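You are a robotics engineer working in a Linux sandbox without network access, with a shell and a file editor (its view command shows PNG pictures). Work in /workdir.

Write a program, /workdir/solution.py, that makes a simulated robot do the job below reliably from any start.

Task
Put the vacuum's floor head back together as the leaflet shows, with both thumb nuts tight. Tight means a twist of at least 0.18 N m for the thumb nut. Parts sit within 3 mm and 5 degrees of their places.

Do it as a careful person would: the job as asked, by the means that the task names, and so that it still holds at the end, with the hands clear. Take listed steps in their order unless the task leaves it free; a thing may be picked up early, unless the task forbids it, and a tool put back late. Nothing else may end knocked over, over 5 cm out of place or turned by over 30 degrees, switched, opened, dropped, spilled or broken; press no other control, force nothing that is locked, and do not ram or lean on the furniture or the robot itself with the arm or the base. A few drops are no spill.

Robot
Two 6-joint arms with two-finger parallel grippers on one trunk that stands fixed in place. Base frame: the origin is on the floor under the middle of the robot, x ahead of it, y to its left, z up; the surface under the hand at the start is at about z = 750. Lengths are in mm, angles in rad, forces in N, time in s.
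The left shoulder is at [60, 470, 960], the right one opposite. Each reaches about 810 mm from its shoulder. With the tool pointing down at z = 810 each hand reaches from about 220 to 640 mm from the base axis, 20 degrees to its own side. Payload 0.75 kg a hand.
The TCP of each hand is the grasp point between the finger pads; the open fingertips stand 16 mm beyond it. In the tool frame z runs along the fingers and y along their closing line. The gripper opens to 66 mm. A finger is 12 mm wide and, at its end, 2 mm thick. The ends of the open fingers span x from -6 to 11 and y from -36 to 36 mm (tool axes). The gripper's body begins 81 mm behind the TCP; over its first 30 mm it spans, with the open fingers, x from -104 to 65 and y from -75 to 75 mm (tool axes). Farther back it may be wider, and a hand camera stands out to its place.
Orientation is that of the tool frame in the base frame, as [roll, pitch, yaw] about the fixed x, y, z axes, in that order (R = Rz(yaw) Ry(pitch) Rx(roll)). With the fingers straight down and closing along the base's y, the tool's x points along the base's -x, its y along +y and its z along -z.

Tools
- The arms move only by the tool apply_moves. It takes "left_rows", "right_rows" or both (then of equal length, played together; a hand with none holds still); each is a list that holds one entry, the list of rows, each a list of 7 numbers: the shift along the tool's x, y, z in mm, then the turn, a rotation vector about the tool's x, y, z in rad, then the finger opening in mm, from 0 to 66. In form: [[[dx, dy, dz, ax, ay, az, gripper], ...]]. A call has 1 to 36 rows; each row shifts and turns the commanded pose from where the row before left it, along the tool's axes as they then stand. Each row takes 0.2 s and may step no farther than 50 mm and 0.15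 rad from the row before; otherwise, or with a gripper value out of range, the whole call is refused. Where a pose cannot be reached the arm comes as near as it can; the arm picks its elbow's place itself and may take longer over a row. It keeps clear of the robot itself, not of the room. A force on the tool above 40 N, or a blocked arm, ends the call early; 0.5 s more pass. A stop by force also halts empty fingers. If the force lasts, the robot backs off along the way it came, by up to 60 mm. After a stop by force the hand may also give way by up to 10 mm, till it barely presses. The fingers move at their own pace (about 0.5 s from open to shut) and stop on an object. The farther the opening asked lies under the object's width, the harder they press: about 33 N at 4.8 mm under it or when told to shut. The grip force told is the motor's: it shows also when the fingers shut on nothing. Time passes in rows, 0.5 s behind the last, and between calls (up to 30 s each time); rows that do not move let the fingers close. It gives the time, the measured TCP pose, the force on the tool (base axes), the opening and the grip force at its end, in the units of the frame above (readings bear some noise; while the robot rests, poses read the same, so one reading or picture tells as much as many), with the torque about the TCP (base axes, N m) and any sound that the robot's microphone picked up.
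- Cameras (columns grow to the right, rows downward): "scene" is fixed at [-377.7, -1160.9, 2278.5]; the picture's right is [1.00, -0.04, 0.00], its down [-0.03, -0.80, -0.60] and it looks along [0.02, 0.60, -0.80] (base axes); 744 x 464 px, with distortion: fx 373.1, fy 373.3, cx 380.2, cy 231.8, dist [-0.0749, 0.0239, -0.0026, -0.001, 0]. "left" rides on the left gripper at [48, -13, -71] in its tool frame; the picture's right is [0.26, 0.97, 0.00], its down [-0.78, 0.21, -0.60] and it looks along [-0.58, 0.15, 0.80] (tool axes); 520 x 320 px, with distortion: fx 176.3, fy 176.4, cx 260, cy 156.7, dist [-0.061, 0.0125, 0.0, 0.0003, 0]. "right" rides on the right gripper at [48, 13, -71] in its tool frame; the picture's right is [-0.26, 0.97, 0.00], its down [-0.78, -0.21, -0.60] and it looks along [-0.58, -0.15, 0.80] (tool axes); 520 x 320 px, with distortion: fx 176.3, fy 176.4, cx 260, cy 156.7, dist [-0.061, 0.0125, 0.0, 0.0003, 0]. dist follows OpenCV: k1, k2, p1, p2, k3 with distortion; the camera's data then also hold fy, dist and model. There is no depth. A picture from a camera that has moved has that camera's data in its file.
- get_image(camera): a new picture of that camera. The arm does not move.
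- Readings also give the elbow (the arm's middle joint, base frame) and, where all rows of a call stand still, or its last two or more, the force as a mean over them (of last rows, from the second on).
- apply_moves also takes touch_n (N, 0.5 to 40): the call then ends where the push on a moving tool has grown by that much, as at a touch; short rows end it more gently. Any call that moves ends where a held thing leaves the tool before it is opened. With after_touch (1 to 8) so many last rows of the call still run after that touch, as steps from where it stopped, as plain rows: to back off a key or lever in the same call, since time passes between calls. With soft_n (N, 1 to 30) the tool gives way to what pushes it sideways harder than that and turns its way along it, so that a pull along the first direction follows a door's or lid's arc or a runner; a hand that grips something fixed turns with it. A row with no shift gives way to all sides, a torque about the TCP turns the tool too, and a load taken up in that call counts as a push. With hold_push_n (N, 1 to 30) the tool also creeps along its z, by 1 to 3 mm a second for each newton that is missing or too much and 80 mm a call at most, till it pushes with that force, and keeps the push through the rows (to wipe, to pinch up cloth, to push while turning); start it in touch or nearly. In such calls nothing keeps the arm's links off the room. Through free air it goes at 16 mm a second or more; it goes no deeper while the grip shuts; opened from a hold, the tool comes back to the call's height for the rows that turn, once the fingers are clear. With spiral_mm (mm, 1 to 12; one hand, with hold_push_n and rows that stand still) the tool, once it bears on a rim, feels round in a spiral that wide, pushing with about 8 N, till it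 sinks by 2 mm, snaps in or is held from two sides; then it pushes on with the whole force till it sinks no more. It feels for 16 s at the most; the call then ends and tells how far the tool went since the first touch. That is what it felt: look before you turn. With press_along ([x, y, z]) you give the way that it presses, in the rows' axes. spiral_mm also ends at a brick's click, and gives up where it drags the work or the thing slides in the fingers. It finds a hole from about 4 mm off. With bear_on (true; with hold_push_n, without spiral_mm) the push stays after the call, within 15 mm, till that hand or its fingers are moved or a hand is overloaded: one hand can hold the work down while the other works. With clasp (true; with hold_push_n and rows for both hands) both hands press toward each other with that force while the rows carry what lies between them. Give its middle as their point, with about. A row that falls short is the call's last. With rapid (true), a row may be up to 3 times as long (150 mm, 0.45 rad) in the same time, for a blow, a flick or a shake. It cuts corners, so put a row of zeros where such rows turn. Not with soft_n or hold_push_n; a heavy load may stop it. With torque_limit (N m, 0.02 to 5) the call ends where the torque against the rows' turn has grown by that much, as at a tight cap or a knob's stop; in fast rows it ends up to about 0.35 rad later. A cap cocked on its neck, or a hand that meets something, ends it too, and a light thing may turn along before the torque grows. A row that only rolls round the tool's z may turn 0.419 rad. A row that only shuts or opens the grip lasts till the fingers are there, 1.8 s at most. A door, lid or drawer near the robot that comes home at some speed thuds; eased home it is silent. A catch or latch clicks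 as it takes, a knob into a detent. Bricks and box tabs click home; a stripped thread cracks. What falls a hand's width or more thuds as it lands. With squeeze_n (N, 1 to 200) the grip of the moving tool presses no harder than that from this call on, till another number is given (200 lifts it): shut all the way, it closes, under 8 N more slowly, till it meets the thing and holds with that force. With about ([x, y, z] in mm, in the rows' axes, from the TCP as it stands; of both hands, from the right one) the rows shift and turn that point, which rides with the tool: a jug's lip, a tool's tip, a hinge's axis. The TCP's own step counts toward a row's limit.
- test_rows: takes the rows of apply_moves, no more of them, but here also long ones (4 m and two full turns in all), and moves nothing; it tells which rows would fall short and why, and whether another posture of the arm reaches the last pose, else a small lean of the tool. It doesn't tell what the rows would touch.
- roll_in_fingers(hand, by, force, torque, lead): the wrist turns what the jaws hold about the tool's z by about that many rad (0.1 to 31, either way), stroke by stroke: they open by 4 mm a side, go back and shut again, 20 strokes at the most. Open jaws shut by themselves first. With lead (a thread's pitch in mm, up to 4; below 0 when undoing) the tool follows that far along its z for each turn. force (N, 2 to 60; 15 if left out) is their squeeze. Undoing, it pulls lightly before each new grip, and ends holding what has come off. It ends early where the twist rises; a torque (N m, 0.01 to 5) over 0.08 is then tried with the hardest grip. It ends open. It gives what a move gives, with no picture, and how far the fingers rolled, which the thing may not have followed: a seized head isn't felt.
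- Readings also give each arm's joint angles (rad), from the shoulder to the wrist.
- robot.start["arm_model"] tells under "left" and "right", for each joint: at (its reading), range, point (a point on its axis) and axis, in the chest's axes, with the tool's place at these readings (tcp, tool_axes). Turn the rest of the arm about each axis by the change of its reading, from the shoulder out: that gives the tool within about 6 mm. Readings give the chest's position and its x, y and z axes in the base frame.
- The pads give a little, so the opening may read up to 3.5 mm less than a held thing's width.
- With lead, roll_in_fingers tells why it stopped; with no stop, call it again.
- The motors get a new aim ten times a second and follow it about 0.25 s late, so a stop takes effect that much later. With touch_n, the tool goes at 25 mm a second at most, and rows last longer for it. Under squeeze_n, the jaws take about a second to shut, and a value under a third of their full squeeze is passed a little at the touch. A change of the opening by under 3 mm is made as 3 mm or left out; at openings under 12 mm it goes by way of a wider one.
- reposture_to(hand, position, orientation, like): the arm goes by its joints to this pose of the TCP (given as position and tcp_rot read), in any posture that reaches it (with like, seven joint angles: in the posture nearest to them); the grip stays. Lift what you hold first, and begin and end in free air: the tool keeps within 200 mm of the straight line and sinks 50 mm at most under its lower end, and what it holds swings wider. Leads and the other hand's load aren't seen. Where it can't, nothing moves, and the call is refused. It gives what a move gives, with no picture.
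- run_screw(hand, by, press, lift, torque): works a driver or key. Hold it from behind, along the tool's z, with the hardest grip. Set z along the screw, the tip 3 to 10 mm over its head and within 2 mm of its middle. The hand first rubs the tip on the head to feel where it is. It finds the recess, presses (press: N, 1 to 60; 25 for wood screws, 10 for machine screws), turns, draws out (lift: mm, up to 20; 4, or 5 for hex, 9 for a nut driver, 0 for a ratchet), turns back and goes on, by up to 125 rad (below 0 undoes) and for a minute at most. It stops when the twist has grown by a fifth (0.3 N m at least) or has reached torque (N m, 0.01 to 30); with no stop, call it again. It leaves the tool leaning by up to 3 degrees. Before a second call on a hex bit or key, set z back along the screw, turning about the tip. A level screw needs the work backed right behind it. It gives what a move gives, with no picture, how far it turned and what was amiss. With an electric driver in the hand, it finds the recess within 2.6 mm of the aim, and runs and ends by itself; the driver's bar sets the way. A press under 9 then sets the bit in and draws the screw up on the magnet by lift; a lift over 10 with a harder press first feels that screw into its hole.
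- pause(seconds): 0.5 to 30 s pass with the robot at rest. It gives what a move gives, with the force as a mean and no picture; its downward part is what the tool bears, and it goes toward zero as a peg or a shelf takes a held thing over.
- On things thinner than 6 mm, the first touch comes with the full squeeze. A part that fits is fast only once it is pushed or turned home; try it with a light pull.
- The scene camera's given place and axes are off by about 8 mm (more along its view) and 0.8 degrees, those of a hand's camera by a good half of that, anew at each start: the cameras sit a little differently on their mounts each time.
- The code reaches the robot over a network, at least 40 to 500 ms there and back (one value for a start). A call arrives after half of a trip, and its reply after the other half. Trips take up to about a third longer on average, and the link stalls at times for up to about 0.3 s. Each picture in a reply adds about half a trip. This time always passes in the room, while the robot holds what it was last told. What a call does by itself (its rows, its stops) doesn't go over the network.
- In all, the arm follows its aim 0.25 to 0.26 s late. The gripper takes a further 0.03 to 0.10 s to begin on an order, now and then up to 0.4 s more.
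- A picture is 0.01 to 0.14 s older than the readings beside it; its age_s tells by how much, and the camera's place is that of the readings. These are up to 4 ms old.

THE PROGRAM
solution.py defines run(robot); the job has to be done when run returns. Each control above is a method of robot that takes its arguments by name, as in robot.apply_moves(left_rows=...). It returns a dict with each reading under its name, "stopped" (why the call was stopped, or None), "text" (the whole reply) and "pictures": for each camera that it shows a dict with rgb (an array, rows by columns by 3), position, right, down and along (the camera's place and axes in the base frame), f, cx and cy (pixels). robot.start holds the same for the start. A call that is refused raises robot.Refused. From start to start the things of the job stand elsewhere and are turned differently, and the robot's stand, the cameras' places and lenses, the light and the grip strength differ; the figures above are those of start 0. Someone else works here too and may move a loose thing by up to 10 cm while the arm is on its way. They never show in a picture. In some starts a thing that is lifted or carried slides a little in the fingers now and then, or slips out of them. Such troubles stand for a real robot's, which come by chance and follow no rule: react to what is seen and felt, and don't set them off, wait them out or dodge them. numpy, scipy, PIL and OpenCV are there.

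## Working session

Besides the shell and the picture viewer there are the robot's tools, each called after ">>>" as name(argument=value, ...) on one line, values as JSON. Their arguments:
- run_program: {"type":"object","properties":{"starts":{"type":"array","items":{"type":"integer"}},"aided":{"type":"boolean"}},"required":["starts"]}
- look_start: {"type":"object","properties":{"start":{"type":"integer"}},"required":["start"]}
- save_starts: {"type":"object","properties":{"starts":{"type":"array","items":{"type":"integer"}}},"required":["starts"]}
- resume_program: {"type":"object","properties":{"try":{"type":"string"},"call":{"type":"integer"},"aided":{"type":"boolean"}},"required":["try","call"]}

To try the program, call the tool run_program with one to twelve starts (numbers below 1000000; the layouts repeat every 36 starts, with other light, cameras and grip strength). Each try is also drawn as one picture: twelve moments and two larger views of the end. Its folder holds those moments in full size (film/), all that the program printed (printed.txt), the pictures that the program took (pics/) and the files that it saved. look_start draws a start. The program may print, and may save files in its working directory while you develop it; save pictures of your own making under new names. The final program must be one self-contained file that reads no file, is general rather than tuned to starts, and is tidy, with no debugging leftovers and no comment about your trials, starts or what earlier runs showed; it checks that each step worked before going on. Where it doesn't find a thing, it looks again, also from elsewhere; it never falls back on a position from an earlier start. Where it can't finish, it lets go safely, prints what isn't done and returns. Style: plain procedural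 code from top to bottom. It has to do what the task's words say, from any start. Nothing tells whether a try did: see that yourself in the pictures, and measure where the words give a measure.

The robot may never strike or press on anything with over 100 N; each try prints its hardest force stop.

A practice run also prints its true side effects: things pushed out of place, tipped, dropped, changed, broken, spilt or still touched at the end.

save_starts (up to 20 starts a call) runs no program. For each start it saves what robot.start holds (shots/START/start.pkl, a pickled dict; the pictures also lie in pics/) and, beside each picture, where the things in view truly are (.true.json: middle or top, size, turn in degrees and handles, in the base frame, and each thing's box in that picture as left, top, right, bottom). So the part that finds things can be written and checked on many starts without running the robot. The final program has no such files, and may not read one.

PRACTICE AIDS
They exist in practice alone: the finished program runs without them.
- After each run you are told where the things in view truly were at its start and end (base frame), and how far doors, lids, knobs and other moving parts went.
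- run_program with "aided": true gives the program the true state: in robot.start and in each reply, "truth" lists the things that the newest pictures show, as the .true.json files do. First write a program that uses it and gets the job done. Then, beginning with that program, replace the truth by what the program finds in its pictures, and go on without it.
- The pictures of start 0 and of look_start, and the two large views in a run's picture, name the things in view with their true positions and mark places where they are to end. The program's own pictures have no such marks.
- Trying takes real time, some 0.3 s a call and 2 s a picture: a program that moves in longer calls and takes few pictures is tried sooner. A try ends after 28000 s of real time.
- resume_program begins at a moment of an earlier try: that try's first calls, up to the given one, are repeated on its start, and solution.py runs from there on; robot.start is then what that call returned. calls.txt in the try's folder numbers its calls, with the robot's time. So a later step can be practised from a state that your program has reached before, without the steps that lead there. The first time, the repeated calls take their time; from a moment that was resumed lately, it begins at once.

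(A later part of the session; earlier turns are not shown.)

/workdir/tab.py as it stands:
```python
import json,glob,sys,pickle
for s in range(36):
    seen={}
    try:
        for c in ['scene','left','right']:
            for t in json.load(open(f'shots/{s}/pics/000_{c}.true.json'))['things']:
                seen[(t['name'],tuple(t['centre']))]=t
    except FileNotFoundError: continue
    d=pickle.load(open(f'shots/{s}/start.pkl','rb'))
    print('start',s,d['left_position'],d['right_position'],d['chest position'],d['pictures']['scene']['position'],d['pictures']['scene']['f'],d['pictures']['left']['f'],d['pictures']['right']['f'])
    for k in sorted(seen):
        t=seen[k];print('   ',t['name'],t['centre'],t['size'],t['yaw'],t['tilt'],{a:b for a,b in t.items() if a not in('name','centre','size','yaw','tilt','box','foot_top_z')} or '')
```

```bash
cd /workdir; python3 tab.py | awk '/^start 20/{f=1} f' | cut -c1-110 | sed 's/\.0//g'; python3 - <<'E'
from PIL import Image
ims=[Image.open(f'shots/{s}/pics/000_{c}.png') for s in (9,11,12) for c in ('left','right')]
W=Image.new('RGB',(1040,960))
for i,m in enumerate(ims): W.paste(m,((i%2)*520,(i//2)*320))
W.save('pics/a.png')
E
```

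```text
start 20 [308.3, 174, 1070] [331.3, -121.3, 996.8] [0.2, -0.1, 960.1] [ -834.5 -1319.   2186.4] 352 176.
    bearing block [377, 129, 777] [12, 47, 36] 123 0 
    bearing block [401, 255, 777] [12, 47, 36] 2 0 
    brush roller [537, 311, 777] [240, 31, 31] 112 1 
    floor head housing [534, -50, 781] [250, 183, 45] -90 0 
    small wheel [361, -443, 779] [32, 40, 40] -146 0 
    small wheel [457, -345, 779] [32, 40, 40] -90 0 
    sole plate [580, -345, 774] [250, 120, 15] -90 0 
    thumb nut [389, -373, 765] [26, 26, 12] -90 0 
    thumb nut [689, -182, 765] [26, 26, 12] 99 0 
    vacuum repair board [535, -50, 764] [880, 380, 28] -90 0 
start 21 [346, 71.6, 975.3] [373.3, -186.2, 1015.7] [-0.3, -0.1, 960.1] [ -140.4 -1126.1  2321.7] 389.8 176.
    bearing block [350, -60, 777] [12, 47, 36] -160 0 
    bearing block [378, 74, 777] [12, 47, 36] -155 0 
    brush roller [601, 292, 775] [240, 31, 31] -170 42 
    floor head housing [534, -50, 781] [250, 183, 45] -90 0 
    small wheel [348, -163, 779] [32, 40, 40] -116 0 
    small wheel [471, -221, 779] [32, 40, 40] -14 0 
    sole plate [639, -322, 774] [250, 120, 15] 88 0 
    thumb nut [364, -465, 765] [26, 26, 12] 159 0 
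    thumb nut [416, -484, 765] [26, 26, 12] -115 0 
    vacuum repair board [535, -50, 764] [880, 380, 28] -90 0 
start 22 [315.1, 161.7, 1088.3] [346.1, -58.3, 975.4] [-0, 0.1, 960] [  -72.8 -1489.6  1797.5] 389.8 176.3
    bearing block [319, 231, 777] [12, 47, 36] 104 0 
    bearing block [322, 105, 777] [12, 47, 36] -163 0 
    brush roller [418, 284, 775] [240, 31, 31] 76 0 
    floor head housing [484, -50, 781] [250, 183, 45] -90 0 
    small wheel [335, -377, 779] [32, 40, 40] 41 0 
    small wheel [406, -357, 779] [32, 40, 40] -172 0 
    sole plate [530, -345, 774] [250, 120, 15] -90 0 
    thumb nut [317, -310, 765] [26, 26, 12] 33 0 
    thumb nut [424, -245, 765] [26, 26, 12] 179 0 
    vacuum repair board [485, -50, 764] [880, 380, 28] -90 0 
start 23 [380.5, 298.3, 1099.6] [341.5, -84.3, 975.5] [-0.1, 0.1, 960] [ -276.2 -1698.8  1511.7] 378.1 176.3
    bearing block [360, 288, 777] [12, 47, 36] 54 0 
    bearing block [408, 288, 777] [12, 47, 36] -173 0 
    brush roller [557, 131, 775] [240, 31, 31] 11 0 
    floor head housing [534, -50, 781] [250, 183, 45] -90 0 
    small wheel [380, -18, 779] [32, 40, 40] -3 0 
    small wheel [383, -316, 779] [32, 40, 40] 47 0 
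    sole plate [580, -345, 774] [250, 120, 15] -90 0 
    thumb nut [454, -230, 765] [26, 26, 12] 16 0 
    thumb nut [663, -127, 765] [26, 26, 12] -162 0 
    vacuum repair board [535, -50, 764] [880, 380, 28] -90 0 
start 24 [406.6, 313, 1018.8] [284.8, -42.7, 1052] [0, -0, 960] [   -3.1 -1408.6  1621. ] 400.5 176.
    bearing block [380, 179, 777] [12, 47, 36] 104 0 
    bearing block [407, 119, 777] [12, 47, 36] 171 0 
    brush roller [451, 422, 775] [240, 31, 31] 4 0 
    floor head housing [533, 100, 781] [250, 183, 45] -90 0 
    small wheel [402, -288, 779] [32, 40, 40] -10 0 
    small wheel [673, -110, 779] [32, 40, 40] -5 0 
    sole plate [580, -195, 774] [250, 120, 15] -90 0 
    thumb nut [358, -81, 765] [26, 26, 12] -56 0 
    thumb nut [450, -56, 765] [26, 26, 12] -10 0 
    vacuum repair board [535, 100, 764] [880, 380, 28] -90 0 
start 25 [400.3, 277.2, 1015.3] [350.4, -28.1, 1014.3] [0, 0, 960.1] [-1115.9 -1428.8  1970.6] 369.1 176.3
    bearing block [343, 226, 777] [12, 47, 36] 28 0 
    bearing block [348, 371, 777] [12, 47, 36] -19 0 
    brush roller [514, 328, 775] [240, 31, 31] 60 0 
    floor head housing [484, 0, 781] [250, 183, 45] -90 0 
    small wheel [310, -279, 779] [32, 40, 40] 92 0 
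    small wheel [334, -17, 779] [32, 40, 40] 13 0 
    sole plate [530, -295, 774] [250, 120, 15] -90 0 
    thumb nut [334, -438, 765] [26, 26, 12] 39 0 
    thumb nut [623, -117, 765] [26, 26, 12] -112 0 
    vacuum repair board [485, 0, 764] [880, 380, 28] -90 0 
start 26 [307.6, 175.7, 1106.7] [337.9, -99.4, 998.5] [0.1, -0.1, 960] [-1386.8 -1657.1  2124.9] 420.7 176.3
    bearing block [347, 199, 777] [12, 47, 36] 129 0 
    bearing block [430, 387, 777] [12, 47, 36] -130 0 
    brush roller [594, 314, 775] [240, 31, 31] 30 0 
    floor head housing [534, 0, 781] [250, 183, 45] -90 0 
    small wheel [405, -140, 779] [32, 40, 40] -32 0 
    small wheel [665, -98, 779] [32, 40, 40] -106 0 
    sole plate [634, -331, 774] [250, 120, 15] 91 0 
    thumb nut [357, -381, 765] [26, 26, 12] -84 0 
    vacuum repair board [535, 0, 764] [880, 380, 28] -90 0 
start 27 [376.6, 181.2, 998.2] [272.4, -95.2, 1057.2] [0, -0.1, 960] [ -186.6 -1630.6  1450.6] 393.1 176.3
    bearing block [300, 134, 777] [12, 47, 36] 63 0 
    bearing block [351, 137, 777] [12, 47, 36] -162 0 
    brush roller [414, 299, 775] [240, 31, 31] 24 0 
    floor head housing [484, 0, 781] [250, 183, 45] -90 0 
    small wheel [336, 40, 779] [32, 40, 40] 72 0 
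    small wheel [350, -318, 779] [32, 40, 40] -44 0 
    sole plate [530, -295, 774] [250, 120, 15] -90 0 
    thumb nut [340, -377, 765] [26, 26, 12] -57 0 
    thumb nut [354, -165, 765] [26, 26, 12] 179 0 
    vacuum repair board [485, 0, 764] [880, 380, 28] -90 0 
start 28 [345.1, 236, 1025.9] [337.5, -101, 976] [-0, 0.1, 960.1] [ -131.7 -1640.6  2200.3] 481.7 176.
    bearing block [355, 347, 777] [12, 47, 36] -93 0 
    bearing block [663, 112, 777] [12, 47, 36] -143 0 
    brush roller [607, 272, 775] [240, 31, 31] 116 0 
    floor head housing [534, 0, 781] [250, 183, 45] -90 0 
    small wheel [401, -365, 779] [32, 40, 40] -4 0 
    small wheel [465, -225, 779] [32, 40, 40] 151 0 
    sole plate [613, -352, 772] [250, 120, 15] 2 3 
    thumb nut [339, -170, 761] [26, 26, 12] -32 46 
    thumb nut [404, -179, 765] [26, 26, 12] 135 0 
    vacuum repair board [535, 0, 764] [880, 380, 28] -90 0 
start 29 [335.8, 109.8, 976.2] [358.5, -214, 1025] [0, 0, 960.2] [ -121.4 -1467.6  1871.1] 392 176.3
    bearing block [303, 132, 777] [12, 47, 36] 122 0 
    bearing block [327, -156, 777] [12, 47, 36] 89 0 
    brush roller [480, 151, 775] [240, 31, 31] -3 0 
    floor head housing [484, -50, 781] [250, 183, 45] -90 0 
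    small wheel [342, -28, 779] [32, 40, 40] 3 0 
    small wheel [392, -371, 779] [32, 40, 40] -178 0 
    sole plate [530, -345, 774] [250, 120, 15] -90 0 
    thumb nut [414, -436, 765] [26, 26, 12] -10 0 
    thumb nut [440, -352, 765] [26, 26, 12] 95 0 
    vacuum repair board [485, -50, 764] [880, 380, 28] -90 0 
start 30 [311.3, 168.3, 1060.5] [260.6, -126.3, 1091.5] [-0.1, 0.1, 959.9] [ -210.9 -1681.7  2268.3] 460.1 176
    bearing block [396, -94, 777] [12, 47, 36] 85 0 
    bearing block [508, 112, 777] [12, 47, 36] -77 0 
    brush roller [644, 267, 775] [240, 31, 31] 21 0 
    floor head housing [584, -50, 781] [250, 183, 45] -90 0 
    small wheel [401, -143, 779] [32, 40, 40] -79 0 
    small wheel [456, -89, 779] [32, 40, 40] -1 0 
    sole plate [630, -345, 774] [250, 120, 15] -90 0 
    thumb nut [387, -244, 761] [26, 26, 12] -151 38 
    thumb nut [733, -297, 765] [26, 26, 12] 155 0 
start 31 [358.5, 214.5, 1049.9] [344.4, -69.2, 975.1] [-0.1, -0.1, 960] [ -243.9 -1324.   1990.4] 384.7 176.
    bearing block [317, -1, 777] [12, 47, 36] 38 0 
    bearing block [590, 215, 777] [12, 47, 36] -92 0 
    brush roller [503, 245, 775] [240, 31, 31] -4 45 
    floor head housing [483, 50, 781] [250, 183, 45] -90 0 
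    small wheel [309, -110, 779] [32, 40, 40] -30 0 
    small wheel [630, -266, 779] [32, 40, 40] -88 0 
    sole plate [530, -245, 774] [250, 120, 15] -90 0 
    thumb nut [299, -259, 765] [26, 26, 12] 74 0 
    thumb nut [345, -320, 765] [26, 26, 12] 32 0 
    vacuum repair board [485, 50, 764] [880, 380, 28] -90 0 
start 32 [405, 412.6, 1093.6] [286.7, -18.5, 1036.2] [0.1, -0.1, 960] [  -23.  -1537.9  1429.1] 403.1 176.
    bearing block [350, 207, 777] [12, 47, 36] -6 0 
    bearing block [353, 307, 777] [12, 47, 36] -54 0 
    brush roller [470, 394, 775] [240, 31, 31] 82 0 
    floor head housing [534, 50, 781] [250, 183, 45] -90 0 
    small wheel [348, -84, 779] [32, 40, 40] -10 0 
    small wheel [355, -147, 779] [32, 40, 40] 54 0 
    sole plate [580, -245, 774] [250, 120, 15] -90 0 
    thumb nut [374, -231, 765] [26, 26, 12] -42 0 
    thumb nut [480, -180, 765] [26, 26, 12] 71 0 
    vacuum repair board [535, 50, 764] [880, 380, 28] -90 0 
start 33 [367.6, 435.8, 1066.3] [286, 11.3, 974.7] [0, 0, 960] [-1163.7 -1165.1  2083.2] 353.9 176.3 1
    bearing block [315, 255, 777] [12, 47, 36] 71 0 
    bearing block [333, 352, 777] [12, 47, 36] -46 0 
    brush roller [572, 379, 775] [240, 31, 31] 74 0 
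    floor head housing [484, 100, 781] [250, 183, 45] -90 0 
    small wheel [336, 72, 779] [32, 40, 40] 99 0 
    small wheel [615, -20, 779] [32, 40, 40] -20 0 
    sole plate [497, -198, 769] [250, 120, 15] -5 1 
    thumb nut [328, -35, 765] [26, 26, 12] -137 0 
    thumb nut [433, -70, 765] [26, 26, 12] 147 0 
    vacuum repair board [485, 100, 764] [880, 380, 28] -90 0 
start 34 [397.6, 351.3, 1035.5] [345.7, -64.9, 1006.7] [-0.1, -0.2, 959.7] [-1187.4 -1126.   2197.3] 357.4 176
    bearing block [406, 229, 777] [12, 47, 36] 26 0 
    bearing block [422, 377, 777] [12, 47, 36] -27 0 
    brush roller [610, 347, 775] [240, 31, 31] -58 0 
    floor head housing [534, 50, 781] [250, 183, 45] -90 0 
    small wheel [381, 7, 779] [32, 40, 40] 64 0 
    small wheel [470, -241, 779] [32, 40, 40] -5 0 
    sole plate [580, -245, 774] [250, 120, 15] -90 0 
    thumb nut [338, -195, 762] [26, 26, 12] 97 45 
    thumb nut [669, -198, 765] [26, 26, 12] 167 0 
    vacuum repair board [535, 50, 764] [880, 380, 28] -90 0 
start 35 [359.2, 213, 997.6] [338.2, -97.4, 1025.4] [0.1, -0.1, 960.1] [-1221.9 -1076.6  2342.2] 347.2 176.3
    bearing block [321, 33, 777] [12, 47, 36] 1 0 
    bearing block [337, 281, 777] [12, 47, 36] 29 0 
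    brush roller [578, 224, 775] [240, 31, 31] -86 0 
    floor head housing [484, -50, 781] [250, 183, 45] -90 0 
    small wheel [306, -425, 779] [32, 40, 40] -86 0 
    small wheel [617, -166, 779] [32, 40, 40] -165 0 
    sole plate [530, -345, 774] [250, 120, 15] -90 0 
    thumb nut [289, -259, 761] [26, 26, 12] 107 44 
    thumb nut [621, -285, 765] [26, 26, 12] 136 0 
    vacuum repair board [485, -50, 764] [880, 380, 28] -90 0 
```

View /workdir/pics/a.png

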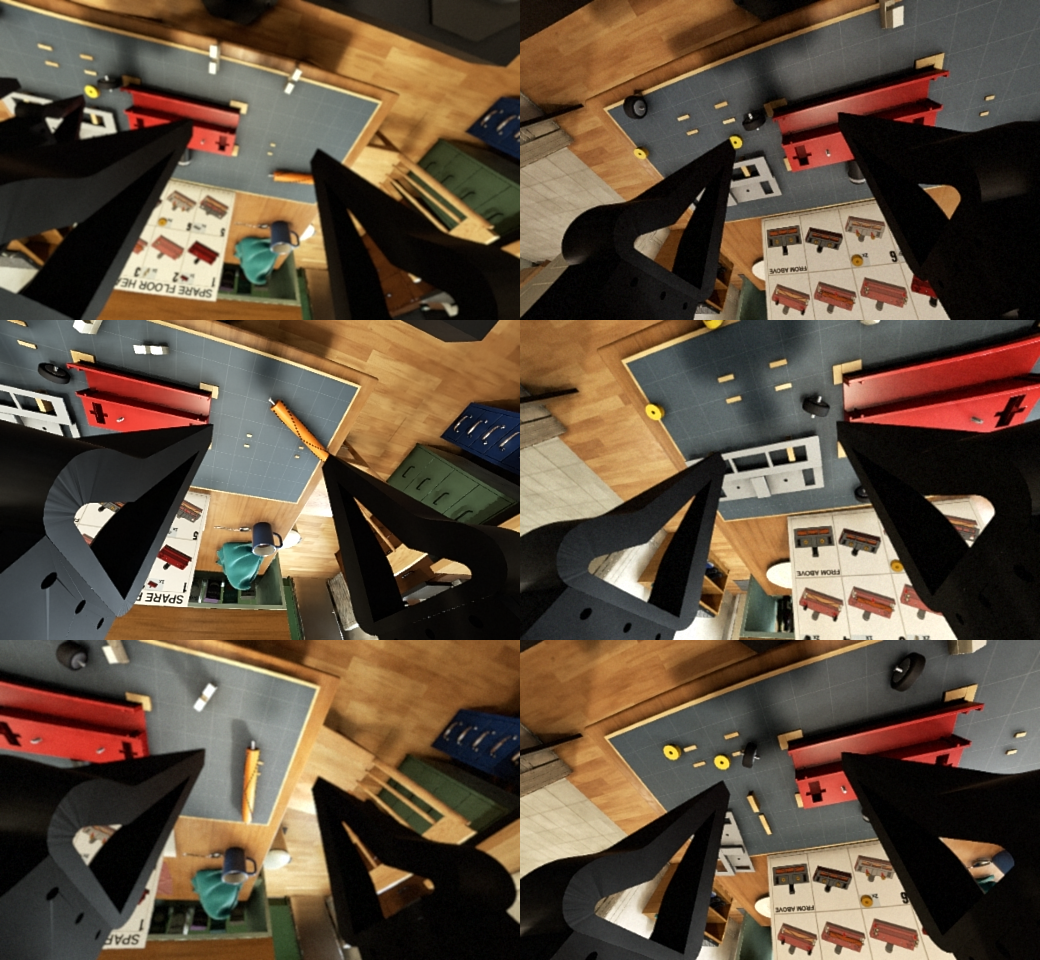

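```bash
cd /workdir; cat > base.py <<'E'
import numpy as np, cv2, pickle
from scipy.spatial.transform import Rotation as Rot
np.set_printoptions(precision=2, suppress=True, linewidth=200)
LOG=[]
class S: pass
def pose(r,h):
    return np.array(r[h+'_position'],float), Rot.from_euler('xyz',r[h+'_tcp_rot']).as_matrix()
DOWN=np.diag([-1.,1,-1])
def Rz(a): return Rot.from_euler('z',a,degrees=True).as_matrix()
def Ry(a): return Rot.from_euler('y',a,degrees=True).as_matrix()
def Rx(a): return Rot.from_euler('x',a,degrees=True).as_matrix()
def rows_to(p0,R0,p1,R1,g,step=40,ang=0.14):
    rv=Rot.from_matrix(R0.T@R1).as_rotvec()
    n=int(max(1,np.ceil(np.linalg.norm(p1-p0)/step),np.ceil(np.linalg.norm(rv)/ang)))
    rows=[];R=R0
    for i in range(n):
        rows.append([*(R.T@(p1-p0)/n),*(rv/n),g]); R=R@Rot.from_rotvec(rv/n).as_matrix()
    return [[float(v) for v in r] for r in rows]
def init(robot):
    S.robot=robot; S.last=robot.start; S.grip={'left':66,'right':66}
def go(h,p,R,g=None,step=40,**kw):
    if g is not None: S.grip[h]=g
    p0,R0=pose(S.last,h)
    rows=rows_to(p0,R0,np.array(p,float),R,S.grip[h],step)
    while rows:
        r=S.robot.apply_moves(**{h+'_rows':[rows[:36]]},**kw); rows=rows[36:]
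    S.last=r
    p1,R1=pose(r,h)
    print(h,'go',np.array(p,float),'err',p1-p,np.degrees(Rot.from_matrix(R1@R.T).as_rotvec()),'F',r[h+'_ft_force'],'g',r[h+'_grip_width'],r['stopped'],'t',r['clock'],list(r['pictures']))
    return r
def snap(cam,tag=''):
    r=S.robot.get_image(camera=cam)
    LOG.append((tag,cam,r)); return r
def save(name='log.pkl'):
    pickle.dump(LOG,open(name,'wb'))
E
cat > e1.py <<'E'
def run(robot):
    init(robot)
    r=go('left',[380,260,1030],DOWN)
    print(r['text']); print(r.keys())
    r=go('right',[450,-100,1050],DOWN)
    for i in range(3):
        r=robot.apply_moves(right_rows=[[[0,0,0,0,0,0,66]]]); S.last=r; print(pose(r,'right')[0])
    for y in (-150,-50,50):
      for z in (1000,930):
        go('right',[560 if z<950 else 600,y,z],Ry(-55)@DOWN)
        r=snap('right')
    print(r['text']); print(r.keys())
    save()
E
cat base.py e1.py > solution.py
```

```text
(no output)
```

>>> run_program(starts=[0], aided=true)

```text
start 0: the program ran to its end; ended at 20 s after 17 calls; force stops 0; side effects: none; picture: runs/004_start0/film.png
truly, at the start (base frame, mm): bearing block middle [371.0, 345.0, 777.0], turned 52.0 degrees; small wheel middle [303.0, -333.0, 779.0], turned -46.0 degrees; bearing block middle [304.0, 74.0, 777.0], turned 138.0 degrees; small wheel middle [625.0, -118.0, 779.0], turned 130.0 degrees; brush roller middle [575.0, 250.0, 775.0], turned -178.0 degrees; sole plate middle [530.0, -295.0, 774.0], turned -90.0 degrees; thumb nut middle [343.0, -408.0, 765.0], turned -4.0 degrees; thumb nut middle [422.0, -162.0, 765.0], turned 165.0 degrees; floor head housing middle [484.0, 0.0, 781.0], turned -90.0 degrees; vacuum repair board middle [485.0, 0.0, 764.0], turned -90.0 degrees
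truly, at the end (base frame, mm): bearing block middle [371.0, 345.0, 777.0], turned 52.0 degrees; small wheel middle [303.0, -333.0, 779.0], turned -46.0 degrees; bearing block middle [304.0, 74.0, 777.0], turned 138.0 degrees; small wheel middle [625.0, -118.0, 779.0], turned 130.0 degrees; brush roller middle [575.0, 250.0, 775.0], turned -178.0 degrees; sole plate middle [530.0, -295.0, 774.0], turned -90.0 degrees; thumb nut middle [343.0, -408.0, 765.0], turned -4.0 degrees; thumb nut middle [422.0, -162.0, 765.0], turned 165.0 degrees; floor head housing middle [484.0, 0.0, 781.0], turned -90.0 degrees; vacuum repair board middle [485.0, 0.0, 764.0], turned -90.0 degrees; floor head leaflet middle [798.0, -95.0, 883.0], turned -86.0 degrees; teaspoon middle [850.0, 250.0, 757.0], turned 100.0 degrees
left go [ 380.  260. 1030.] err [ 0.7 -1.9 -3.4] [0.38 0.52 0.2 ] F [8.5, -7.1, 2.6] g 65.9 None t 1.1 []
clock: 1.1
left_position: [380.7, 258.1, 1026.6]
left_tcp_rot: [3.135, -0.009, -3.138]
left_ft_force: [8.5, -7.1, 2.6]
left_torque: [0.01, 0.12, 0.11]
left_grip_width: 65.9
left_grasp_force: 0.1
left_joint angles: [0.585, 0.096, 0.0, 1.564, -0.002, 1.494, 0.588]
left_elbow: [132.7, 421.0, 1253.0]
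right_position: [342.1, -80.7, 975.4]
right_tcp_rot: [-3.121, -0.01, -3.136]
right_ft_force: [-2.7, -3.6, -3.2]
right_torque: [0.15, -0.02, 0.07]
right_grip_width: 65.9
right_grasp_force: 0.0
right_joint angles: [0.944, 0.461, 0.0, 1.201, -0.003, 1.504, 0.939]
right_elbow: [169.0, -319.0, 1202.0]
left joints allow a turn about the tool's z of: [3.491, -2.443]
chest position: [0.1, -0.0, 960.0]
chest axes: [[1.0, 0.0, 0.0], [0.0, 1.0, 0.0], [0.0, 0.0, 1.0]]
dict_keys(['stopped', 'text', 'clock', 'left_position', 'left_tcp_rot', 'left_ft_force', 'left_torque', 'left_grip_width', 'left_grasp_force', 'left_joint angles', 'left_elbow', 'right_position', 'right_tcp_rot', 'right_ft_force', 'right_torque', 'right_grip_width', 'right_grasp_force', 'right_joint angles', 'right_elbow', "left joints allow a turn about the tool's z of", 'chest position', 'chest axes', 'truth', 'pictures'])
right go [ 450. -100. 1050.] err [-7.8  0.3 -4. ] [-0.09  0.4  -0.38] F [-6.5, -6.9, -2.0] g 65.9 None t 2.9 []
[ 442.9 -100.  1047.7]
[ 442.9 -100.  1047.7]
[ 442.9  -99.9 1047.7]
right go [ 600. -150. 1000.] err [-1.8  3.3 -1.1] [0.45 0.68 0.37] F [4.2, 4.6, 2.4] g 65.9 None t 8.9 []
right go [ 560. -150.  930.] err [ 2.9 -1.5 -4.7] [-0.05  0.11 -0.4 ] F [7.4, 6.0, -0.7] g 65.9 None t 10.9 []
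right go [ 600.  -50. 1000.] err [-2.6 -1.4  2. ] [-0.34 -0.41  0.22] F [-13.3, -14.3, -2.0] g 65.9 None t 13.2 []
right go [560. -50. 930.] err [  2.7   1.1 -12.6] [-0.75  0.5   0.12] F [12.9, 14.3, -3.9] g 65.9 None t 15.4 []
right go [ 600.   50. 1000.] err [-21.7 -44.9 -33.8] [-0.58  0.28  0.36] F [-2.7, -3.6, 2.7] g 65.9 None t 17.7 []
right go [560.  50. 930.] err [ 20.  -42.9  20.4] [-0.45  0.39  0.14] F [1.2, -0.2, -5.1] g 65.9 None t 19.5 []
taken
dict_keys(['stopped', 'text', 'taken', 'truth', 'pictures'])
```

```bash
cd /workdir; ls -R runs/004_start0; cat runs/004_start0/calls.txt; python3 - <<'E'
from PIL import Image
import glob
fs=sorted(glob.glob('runs/004_start0/pics/*right.png'))[-6:]
W=Image.new('RGB',(1560,1440))
for i,f in enumerate(fs): W.paste(Image.open(f).rotate(180).resize((780,480),Image.LANCZOS),((i%2)*780,(i//2)*480))
W.save('pics/a.png')
E
```

```text
runs/004_start0:
calls.txt
film
film.png
log.pkl
pics
printed.txt
solution.py

runs/004_start0/film:
00_0s.png
01_0s.png
02_5s.png
03_5s.png
04_5s.png
05_11s.png
06_11s.png
07_16s.png
08_16s.png
09_16s.png
10_20s.png
11_20s.png

runs/004_start0/pics:
000_left.json
000_left.png
000_right.json
000_right.png
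000_scene.json
000_scene.png
008_right.json
008_right.png
011_right.json
011_right.png
013_right.json
013_right.png
015_right.json
015_right.png
018_right.json
018_right.png
020_right.json
020_right.png
1 1.1 s apply_moves
2 2.9 s apply_moves
3 4.1 s apply_moves
4 5.2 s apply_moves
5 6.5 s apply_moves
6 8.9 s apply_moves
7 9.3 s get_image
8 10.9 s apply_moves
9 11.3 s get_image
10 13.2 s apply_moves
11 13.7 s get_image
12 15.4 s apply_moves
13 15.9 s get_image
14 17.7 s apply_moves
15 18.2 s get_image
16 19.5 s apply_moves
17 20.0 s get_image
```

View /workdir/pics/a.png

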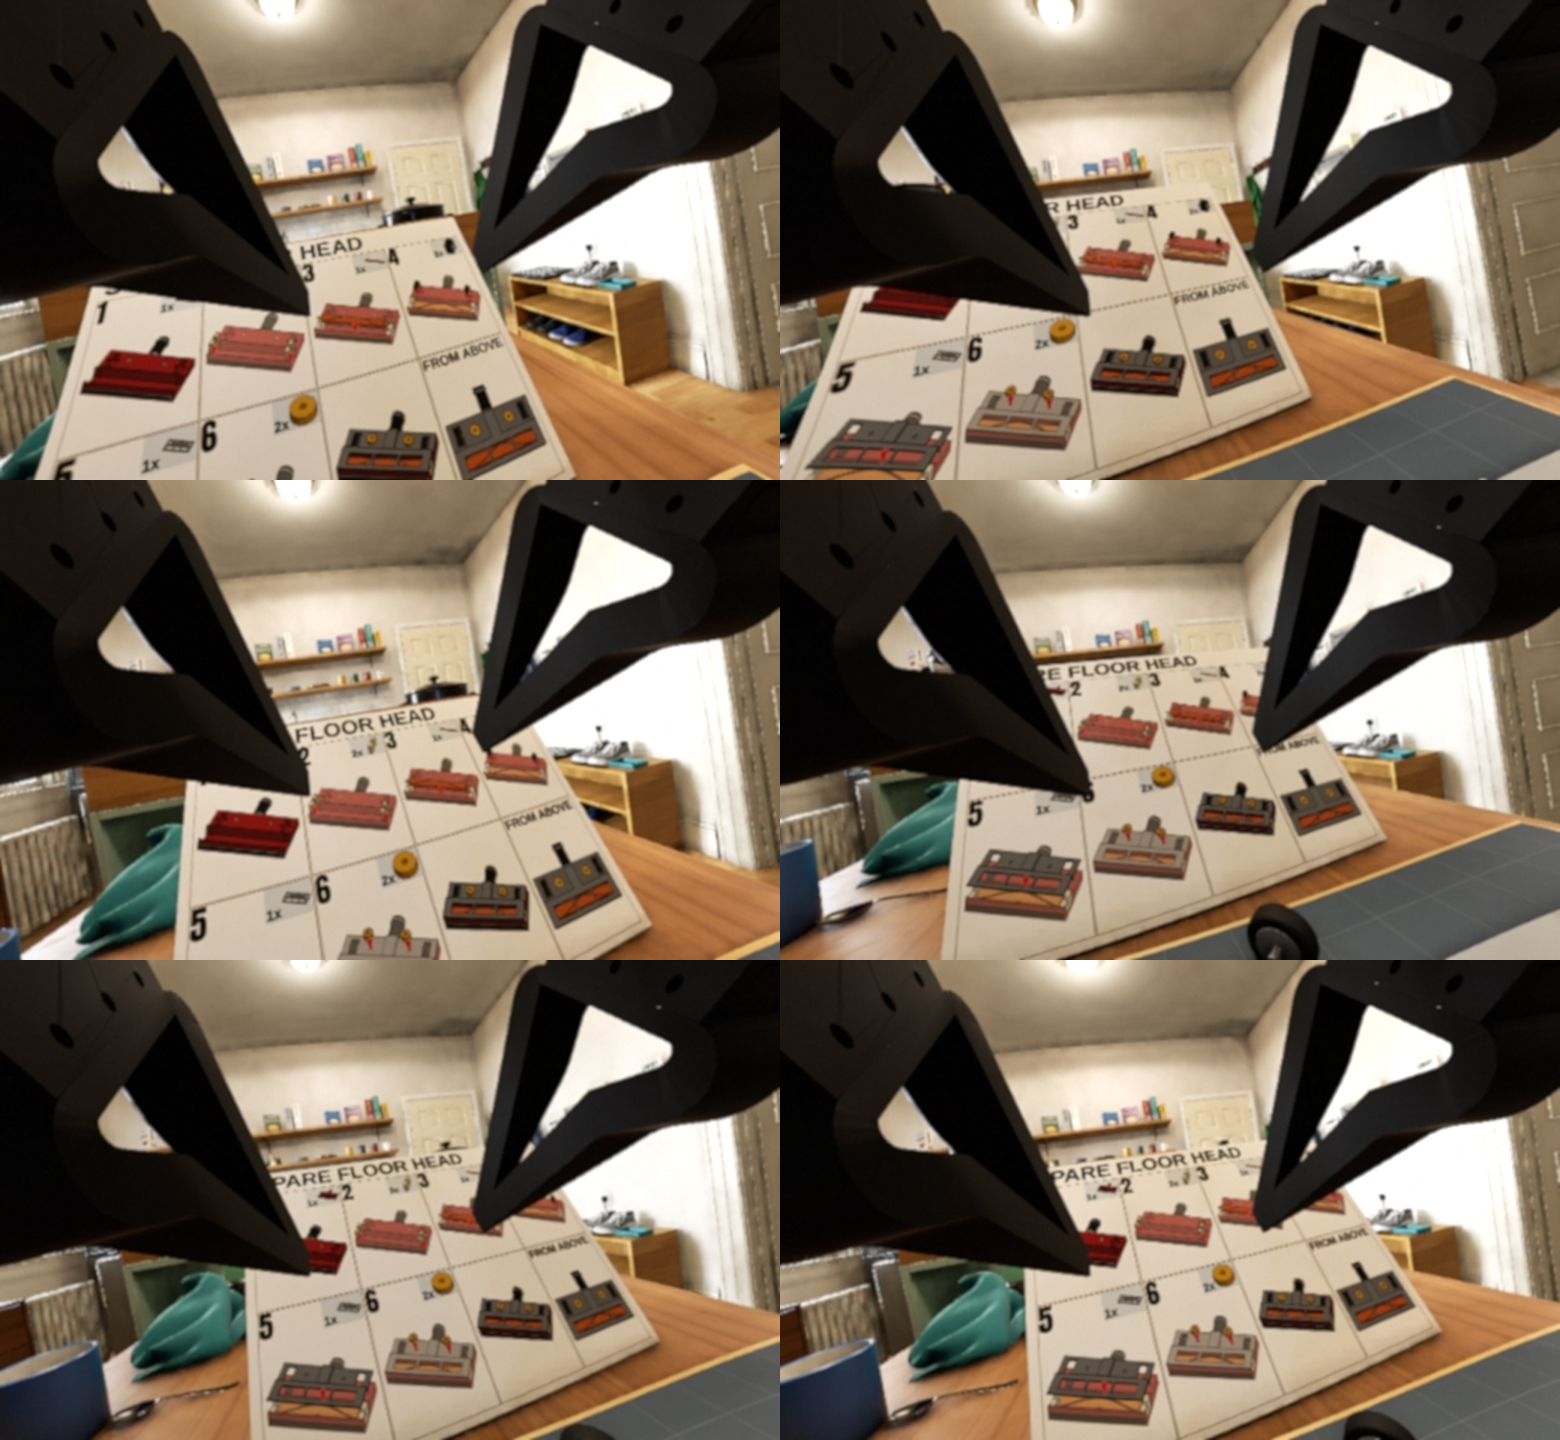

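View /workdir/runs/004_start0/film.png

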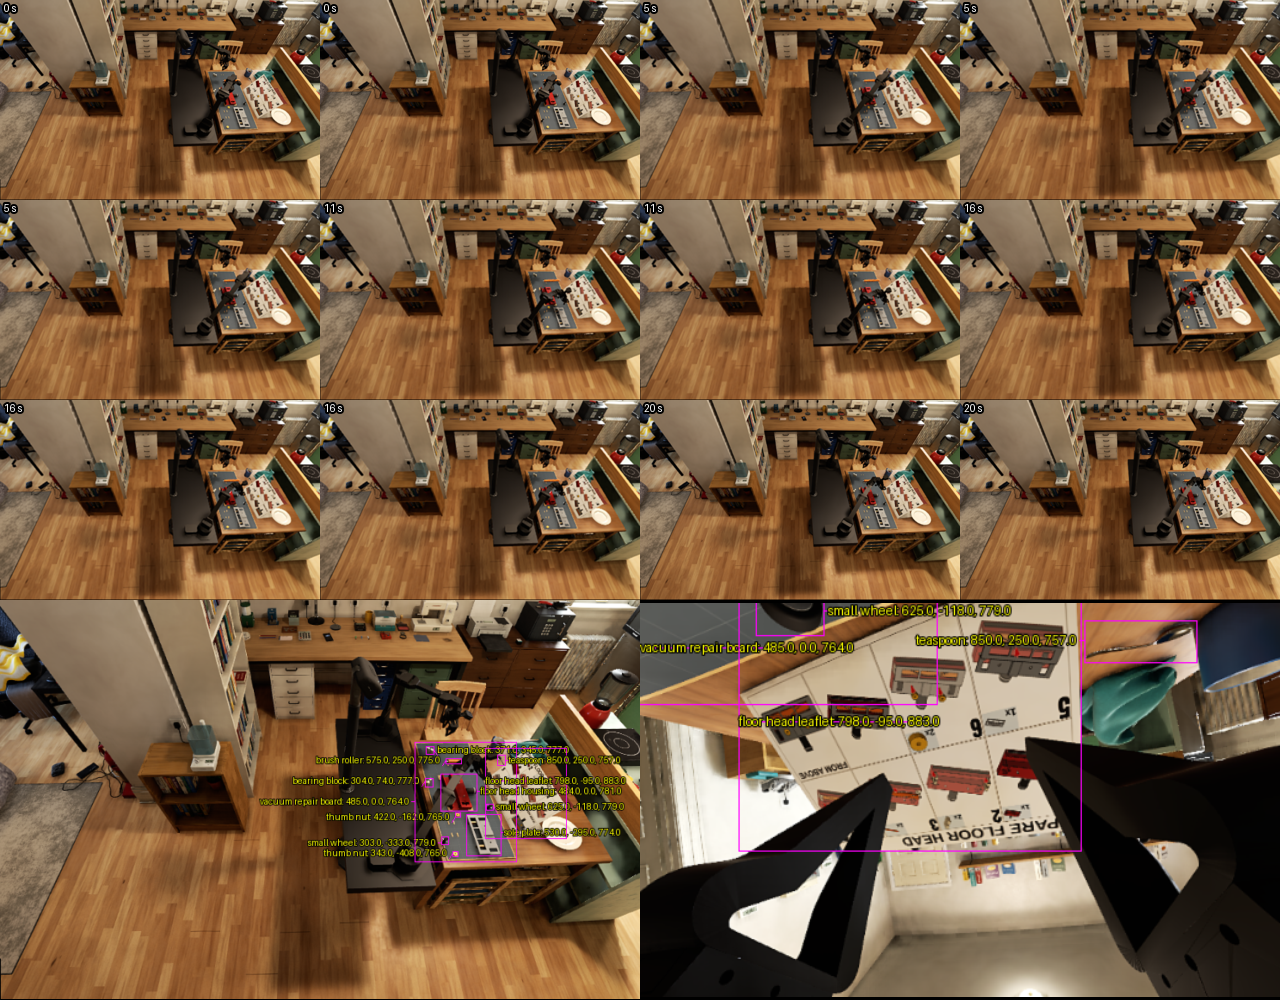

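```bash
cd /workdir; cat > e1.py <<'E'
def run(robot):
    init(robot)
    go('left',[380,380,1030],DOWN)
    go('right',[450,-100,1050],DOWN)
    for (x,y,z) in [(715,-10,950),(722,-110,950),(730,-215,950),(665,-215,850),(658,-110,850),(652,0,850)]:
        go('right',[x,y,z],Ry(-45)@DOWN)
        snap('right','leaf')
    go('right',[560,-100,950],DOWN)
    for (x,y,z,pit,yaw) in [(560,-70,880,25,0),(560,60,880,25,0),(480,-90,850,20,0),(480,80,850,20,0),(500,0,900,20,0),(470,-60,850,0,90),(470,-60,850,0,-90),(560,-290,880,25,0),(560,-290,830,0,0),(430,-162,800,0,0),(330,-333,820,0,0),(320,74,820,0,0)]:
        p,R=pose(S.last,'right')
        go('right',[p[0],p[1],max(p[2],860)],R)
        go('right',[x,y,max(z,860)],Rz(yaw)@Ry(pit)@DOWN)
        go('right',[x,y,z],Rz(yaw)@Ry(pit)@DOWN)
        snap('right','p')
    go('right',[400,-200,1000],DOWN)
    for (x,y,z,pit,yaw) in [(380,345,820,0,0),(380,345,820,0,52),(380,345,820,0,-38),(500,250,830,0,0),(575,280,850,0,90)]:
        go('left',[x,y,z],Rz(yaw)@Ry(pit)@DOWN)
        snap('left','p')
    save()
E
cat base.py e1.py > solution.py
cat > mont.py <<'E'
import sys,glob
from PIL import Image
def mont(fs,out,sc=1.5,nc=2,rot=True):
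    ims=[Image.open(f) if isinstance(f,str) else Image.fromarray(f) for f in fs]
    w,h=int(ims[0].width*sc),int(ims[0].height*sc)
    W=Image.new('RGB',(w*nc,h*((len(fs)+nc-1)//nc)))
    for i,m in enumerate(ims): W.paste((m.rotate(180) if rot else m).resize((w,h),Image.LANCZOS),((i%nc)*w,(i//nc)*h))
    W.save(out)
if __name__=='__main__':
    fs=[f for f in sorted(glob.glob(sys.argv[1]+'/pics/*.png')) if '/000_' not in f]
    mont(fs[int(sys.argv[2]):int(sys.argv[3])],sys.argv[4],float(sys.argv[5]) if len(sys.argv)>5 else 1.5,int(sys.argv[6]) if len(sys.argv)>6 else 2)
E
```

```text
(no output)
```

>>> run_program(starts=[0], aided=true)

```text
start 0: the program ran to its end; ended at 92 s after 74 calls; force stops 0; side effects: none; picture: runs/005_start0/film.png
truly, at the start (base frame, mm): bearing block middle [371.0, 345.0, 777.0], turned 52.0 degrees; small wheel middle [303.0, -333.0, 779.0], turned -46.0 degrees; bearing block middle [304.0, 74.0, 777.0], turned 138.0 degrees; small wheel middle [625.0, -118.0, 779.0], turned 130.0 degrees; brush roller middle [575.0, 250.0, 775.0], turned -178.0 degrees; sole plate middle [530.0, -295.0, 774.0], turned -90.0 degrees; thumb nut middle [343.0, -408.0, 765.0], turned -4.0 degrees; thumb nut middle [422.0, -162.0, 765.0], turned 165.0 degrees; floor head housing middle [484.0, 0.0, 781.0], turned -90.0 degrees; vacuum repair board middle [485.0, 0.0, 764.0], turned -90.0 degrees
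truly, at the end (base frame, mm): bearing block middle [371.0, 345.0, 777.0], turned 52.0 degrees; small wheel middle [303.0, -333.0, 779.0], turned -46.0 degrees; bearing block middle [304.0, 74.0, 777.0], turned 138.0 degrees; small wheel middle [625.0, -118.0, 779.0], turned 130.0 degrees; brush roller middle [575.0, 250.0, 775.0], turned -178.0 degrees; sole plate middle [530.0, -295.0, 774.0], turned -90.0 degrees; thumb nut middle [343.0, -408.0, 765.0], turned -4.0 degrees; thumb nut middle [422.0, -162.0, 765.0], turned 165.0 degrees; floor head housing middle [484.0, 0.0, 781.0], turned -90.0 degrees; vacuum repair board middle [485.0, 0.0, 764.0], turned -90.0 degrees; mug middle [830.0, 379.0, 798.0], turned 89.0 degrees; teaspoon middle [850.0, 250.0, 757.0], turned 100.0 degrees; floor head leaflet middle [798.0, -95.0, 883.0], turned -86.0 degrees; dice tower kit board middle [576.0, 0.0, 466.0], turned -90.0 degrees
50.] err [1.6 2.1 7.3] [  0.12  -0.29 -49.89] F [6.4, 6.6, 0.2] g 65.9 None t 52.6 []
right go [471.6 -57.9 860. ] err [-0.6 -0.5 -2.8] [-0.15  0.18 -0.  ] F [1.2, 1.0, -1.6] g 65.9 None t 54.5 []
right go [ 560. -290.  880.] err [-88.9 231.6 -22.7] [ -30.31  -11.34 -137.16] F [2.5, 2.2, -0.6] g 65.9 None t 55.8 []
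right go [ 560. -290.  880.] err [-89.  230.6 -22.9] [ -30.36  -11.9  -137.21] F [6.5, 5.6, -1.3] g 65.9 None t 57.0 []
right go [471.  -59.4 860. ] err [-1.5 -1.5 -2.3] [-0.33  0.39  0.  ] F [-7.0, -6.8, -3.3] g 65.9 None t 58.8 []
right go [ 560. -290.  860.] err [-90.5 229.1  -2.3] [  -0.57   -1.05 -139.89] F [-6.3, -7.1, -3.2] g 65.9 None t 59.9 []
right go [ 560. -290.  830.] err [-90.  229.8  27.9] [  -0.36   -0.97 -139.89] F [15.4, 13.3, -0.1] g 65.9 None t 61.0 []
right go [470.  -60.2 860. ] err [-0.2 -0.2 -2.1] [0. 0. 0.] F [12.3, 12.3, -2.6] g 65.9 None t 62.8 []
right go [ 430. -162.  860.] err [ 39.6 101.3  -3.4] [  -0.18   -1.46 -139.71] F [17.0, 18.0, -0.8] g 65.9 None t 64.0 []
right go [ 430. -162.  800.] err [ 38.6 101.4  56.4] [  -0.1    -1.67 -139.59] F [16.1, 16.3, -0.7] g 65.9 None t 65.3 []
right go [468.6 -60.6 860. ] err [-1.1 -0.7 -1.9] [-0.35  0.23  0.12] F [0.4, 0.8, -3.7] g 65.9 None t 67.2 []
right go [ 330. -333.  860.] err [137.  273.4   0.2] [  -0.04   -1.81 -139.31] F [17.5, 16.9, -0.5] g 65.9 None t 68.5 []
right go [ 330. -333.  820.] err [136.3 272.8  39.9] [  -0.04   -1.81 -139.19] F [16.6, 17.3, -0.2] g 65.9 None t 69.8 []
right go [466.3 -60.2 860. ] err [-0.1 -0.2 -0.2] [0. 0. 0.] F [16.3, 16.2, -1.0] g 65.9 None t 71.6 []
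right go [320.  74. 860.] err [ 145.  -133.4   -0.3] [  -0.04   -1.8  -139.08] F [16.5, 18.0, -0.5] g 65.9 None t 72.8 []
right go [320.  74. 820.] err [ 144.1 -132.6   39.6] [   0.15   -2.29 -138.78] F [9.8, 11.1, -1.4] g 65.9 None t 73.9 []
right go [ 400. -200. 1000.] err [  63.1  141.8 -140.5] [   0.15   -2.29 -138.67] F [16.5, 17.2, -1.4] g 65.9 None t 75.8 []
left go [380. 345. 820.] err [3.8 1.5 9.2] [-0.49 -1.03 -0.1 ] F [1.4, 0.2, 3.3] g 65.9 None t 77.9 []
left go [380. 345. 820.] err [-0.2  0.7 -2.7] [ 0.33 -0.23 -0.23] F [2.1, 0.7, 4.8] g 65.9 None t 80.9 []
left go [380. 345. 820.] err [-4.2  0.8 -3.8] [0.19 0.87 0.78] F [-1.8, 1.3, -0.1] g 65.9 None t 85.0 []
left go [500. 250. 830.] err [-2.5  1.9 -1.2] [-0.09  0.23 -0.55] F [-11.1, 6.8, 0.6] g 65.9 None t 87.6 []
left go [575. 280. 850.] err [-1.1 -6.3  1.3] [ 0.11 -0.02 -0.7 ] F [-15.8, 6.4, -0.3] g 65.9 None t 91.6 []
```

```bash
cd /workdir; head -c 3500 runs/005_start0/printed.txt; python3 mont.py runs/005_start0 0 6 pics/a.png;python3 mont.py runs/005_start0 6 12 pics/b.png; python3 mont.py runs/005_start0 17 23 pics/c.png
```

```text
left go [ 380.  380. 1030.] err [ 2.3 -2.8 -2.1] [-0.21  0.63  0.32] F [8.6, -3.5, 2.6] g 65.9 None t 1.8 []
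right go [ 450. -100. 1050.] err [-7.2 -0.2 -3.9] [-0.15  0.4  -0.38] F [-6.1, -6.5, -2.5] g 65.9 None t 3.7 []
right go [715. -10. 950.] err [-267.6  -84.2   85.6] [-0.23 44.71  0.01] F [1.5, 2.0, -2.1] g 65.9 None t 4.8 []
right go [ 722. -110.  950.] err [-251.    13.3   76.9] [ 0.03 40.82 -0.02] F [0.0, 1.5, -5.3] g 65.9 None t 6.6 []
right go [ 730. -215.  950.] err [ 1.9 -2.8 10.3] [ 1.    0.3  -0.13] F [-6.5, -2.1, -0.9] g 65.9 None t 9.9 []
right go [ 665. -215.  850.] err [ 67.1  -2.2 108.5] [ 0.71  0.13 -0.01] F [13.2, 5.4, 7.2] g 65.9 None t 11.8 []
right go [ 658. -110.  850.] err [  74.  -106.5  106.4] [ 0.55  0.13 -0.06] F [14.2, 5.3, 6.1] g 65.9 None t 13.5 []
right go [652.   0. 850.] err [  52.  -149.6   59.6] [-0.36  1.22  0.43] F [-2.8, -1.3, -4.3] g 65.9 None t 15.8 []
right go [ 560. -100.  950.] err [128.9 -49.1 -29.9] [  0.14 -39.88  -0.36] F [-1.8, -0.7, -0.9] g 65.9 None t 17.7 []
right go [ 688.9 -149.1  920.1] err [-0.9 -0.9  5.4] [-0.18  0.06 -0.03] F [-4.0, -3.2, 2.0] g 65.9 None t 18.9 []
right go [560. -70. 880.] err [123.9 -79.7  41. ] [ -0.14 -63.33   0.01] F [-5.1, -2.0, 0.1] g 65.9 None t 20.1 []
right go [560. -70. 880.] err [120.1 -76.5  38.9] [  0.45 -62.3    0.41] F [-3.7, -1.9, 0.1] g 65.9 None t 21.3 []
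right go [ 680.1 -146.5  918.9] err [-0.4  0.7  0.9] [ 0.   -0.11 -0.06] F [-5.0, -3.3, -0.8] g 65.9 None t 23.0 []
right go [560.  60. 880.] err [ 119.6 -206.9   34.2] [  0.24 -61.9    0.25] F [8.7, 5.5, -1.6] g 65.9 None t 24.2 []
right go [560.  60. 880.] err [ 119.2 -207.6   32.3] [  0.11 -61.61   0.33] F [3.6, 1.9, -2.3] g 65.9 None t 25.4 []
right go [ 679.2 -147.6  912.3] err [0. 0. 0.] [0. 0. 0.] F [3.6, 2.3, -2.3] g 65.9 None t 27.2 []
right go [480. -90. 860.] err [164.4 -49.1  44.3] [  0.01 -47.39  -0.19] F [2.8, 2.2, -1.9] g 65.9 None t 28.7 []
right go [480. -90. 850.] err [144.3 -44.1  52.9] [  0.37 -42.52  -0.02] F [-6.7, -4.5, 0.5] g 65.9 None t 30.2 []
right go [ 624.3 -134.1  902.9] err [-0.2  0.   3.2] [ 0.11 -0.06 -0.01] F [-8.0, -6.9, 0.1] g 65.9 None t 32.0 []
right go [480.  80. 860.] err [ 142.2 -213.1   47.7] [  0.54 -42.29  -0.18] F [-8.2, -5.2, 0.5] g 65.9 None t 33.2 []
right go [480.  80. 850.] err [ 140.5 -211.7   57.7] [  0.59 -42.    -0.08] F [-5.9, -5.5, 1.8] g 65.9 None t 34.4 []
right go [ 620.5 -131.7  907.7] err [0. 0. 0.] [0. 0. 0.] F [-6.2, -5.2, 1.2] g 65.9 None t 36.2 []
right go [500.   0. 900.] err [ 112.9 -122.4    7.5] [  0.84 -41.54   0.59] F [-5.9, -4.8, 1.7] g 65.9 None t 37.5 []
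right go [500.   0. 900.] err [ 114.8 -128.     2.7] [  0.38 -40.85   0.31] F [3.5, 1.4, 0.8] g 65.9 None t 38.7 []
right go [ 614.8 -128.   902.7] err [ 0.   0.  -0.1] [0. 0. 0.] F [4.2, 1.8, -0.2] g 65.9 None t 40.5 []
right go [470. -60. 860.] err [-2.2  1.   2.2] [ 0.23 -0.32 -0.41] F [-14.8, -14.7, -1.8] g 65.9 None t 43.9 []
right go [470. -60. 850.] err [-1.1  2.7  2.9] [ 0.29 -0.21  0.22] F [-11.4, -10.7, -0.1] g 65.9 None t 45.1 []
right go [468.9 -57.3 860. ] err [-1.5 -1.2 -5.1] [-0.4   0.41  0.  ] F [-12.9, -12.4, -1.7] g 65.9 None t 46.9 []
right go [470. -60. 860.] err [ 1.2  1.6 -1.6] [  0.02  -0.24 -49.89] F [3.9, 4.2, 1.0] g 65.9 None t 51.4 []
right go [470. -60. 850.] err [1.6 2.1 7.3] [  0.12  -0.29 -49.89] F [6.4, 6.6, 0.2] g 65.9 None t 52.6 []
right go [471.6 -57.9 860. ] err [-0.6 -0.5 -2.8] [-0.15  0.18 -0.  ] F [1.2, 1.0, -1.6] g 65.9 None t 
```

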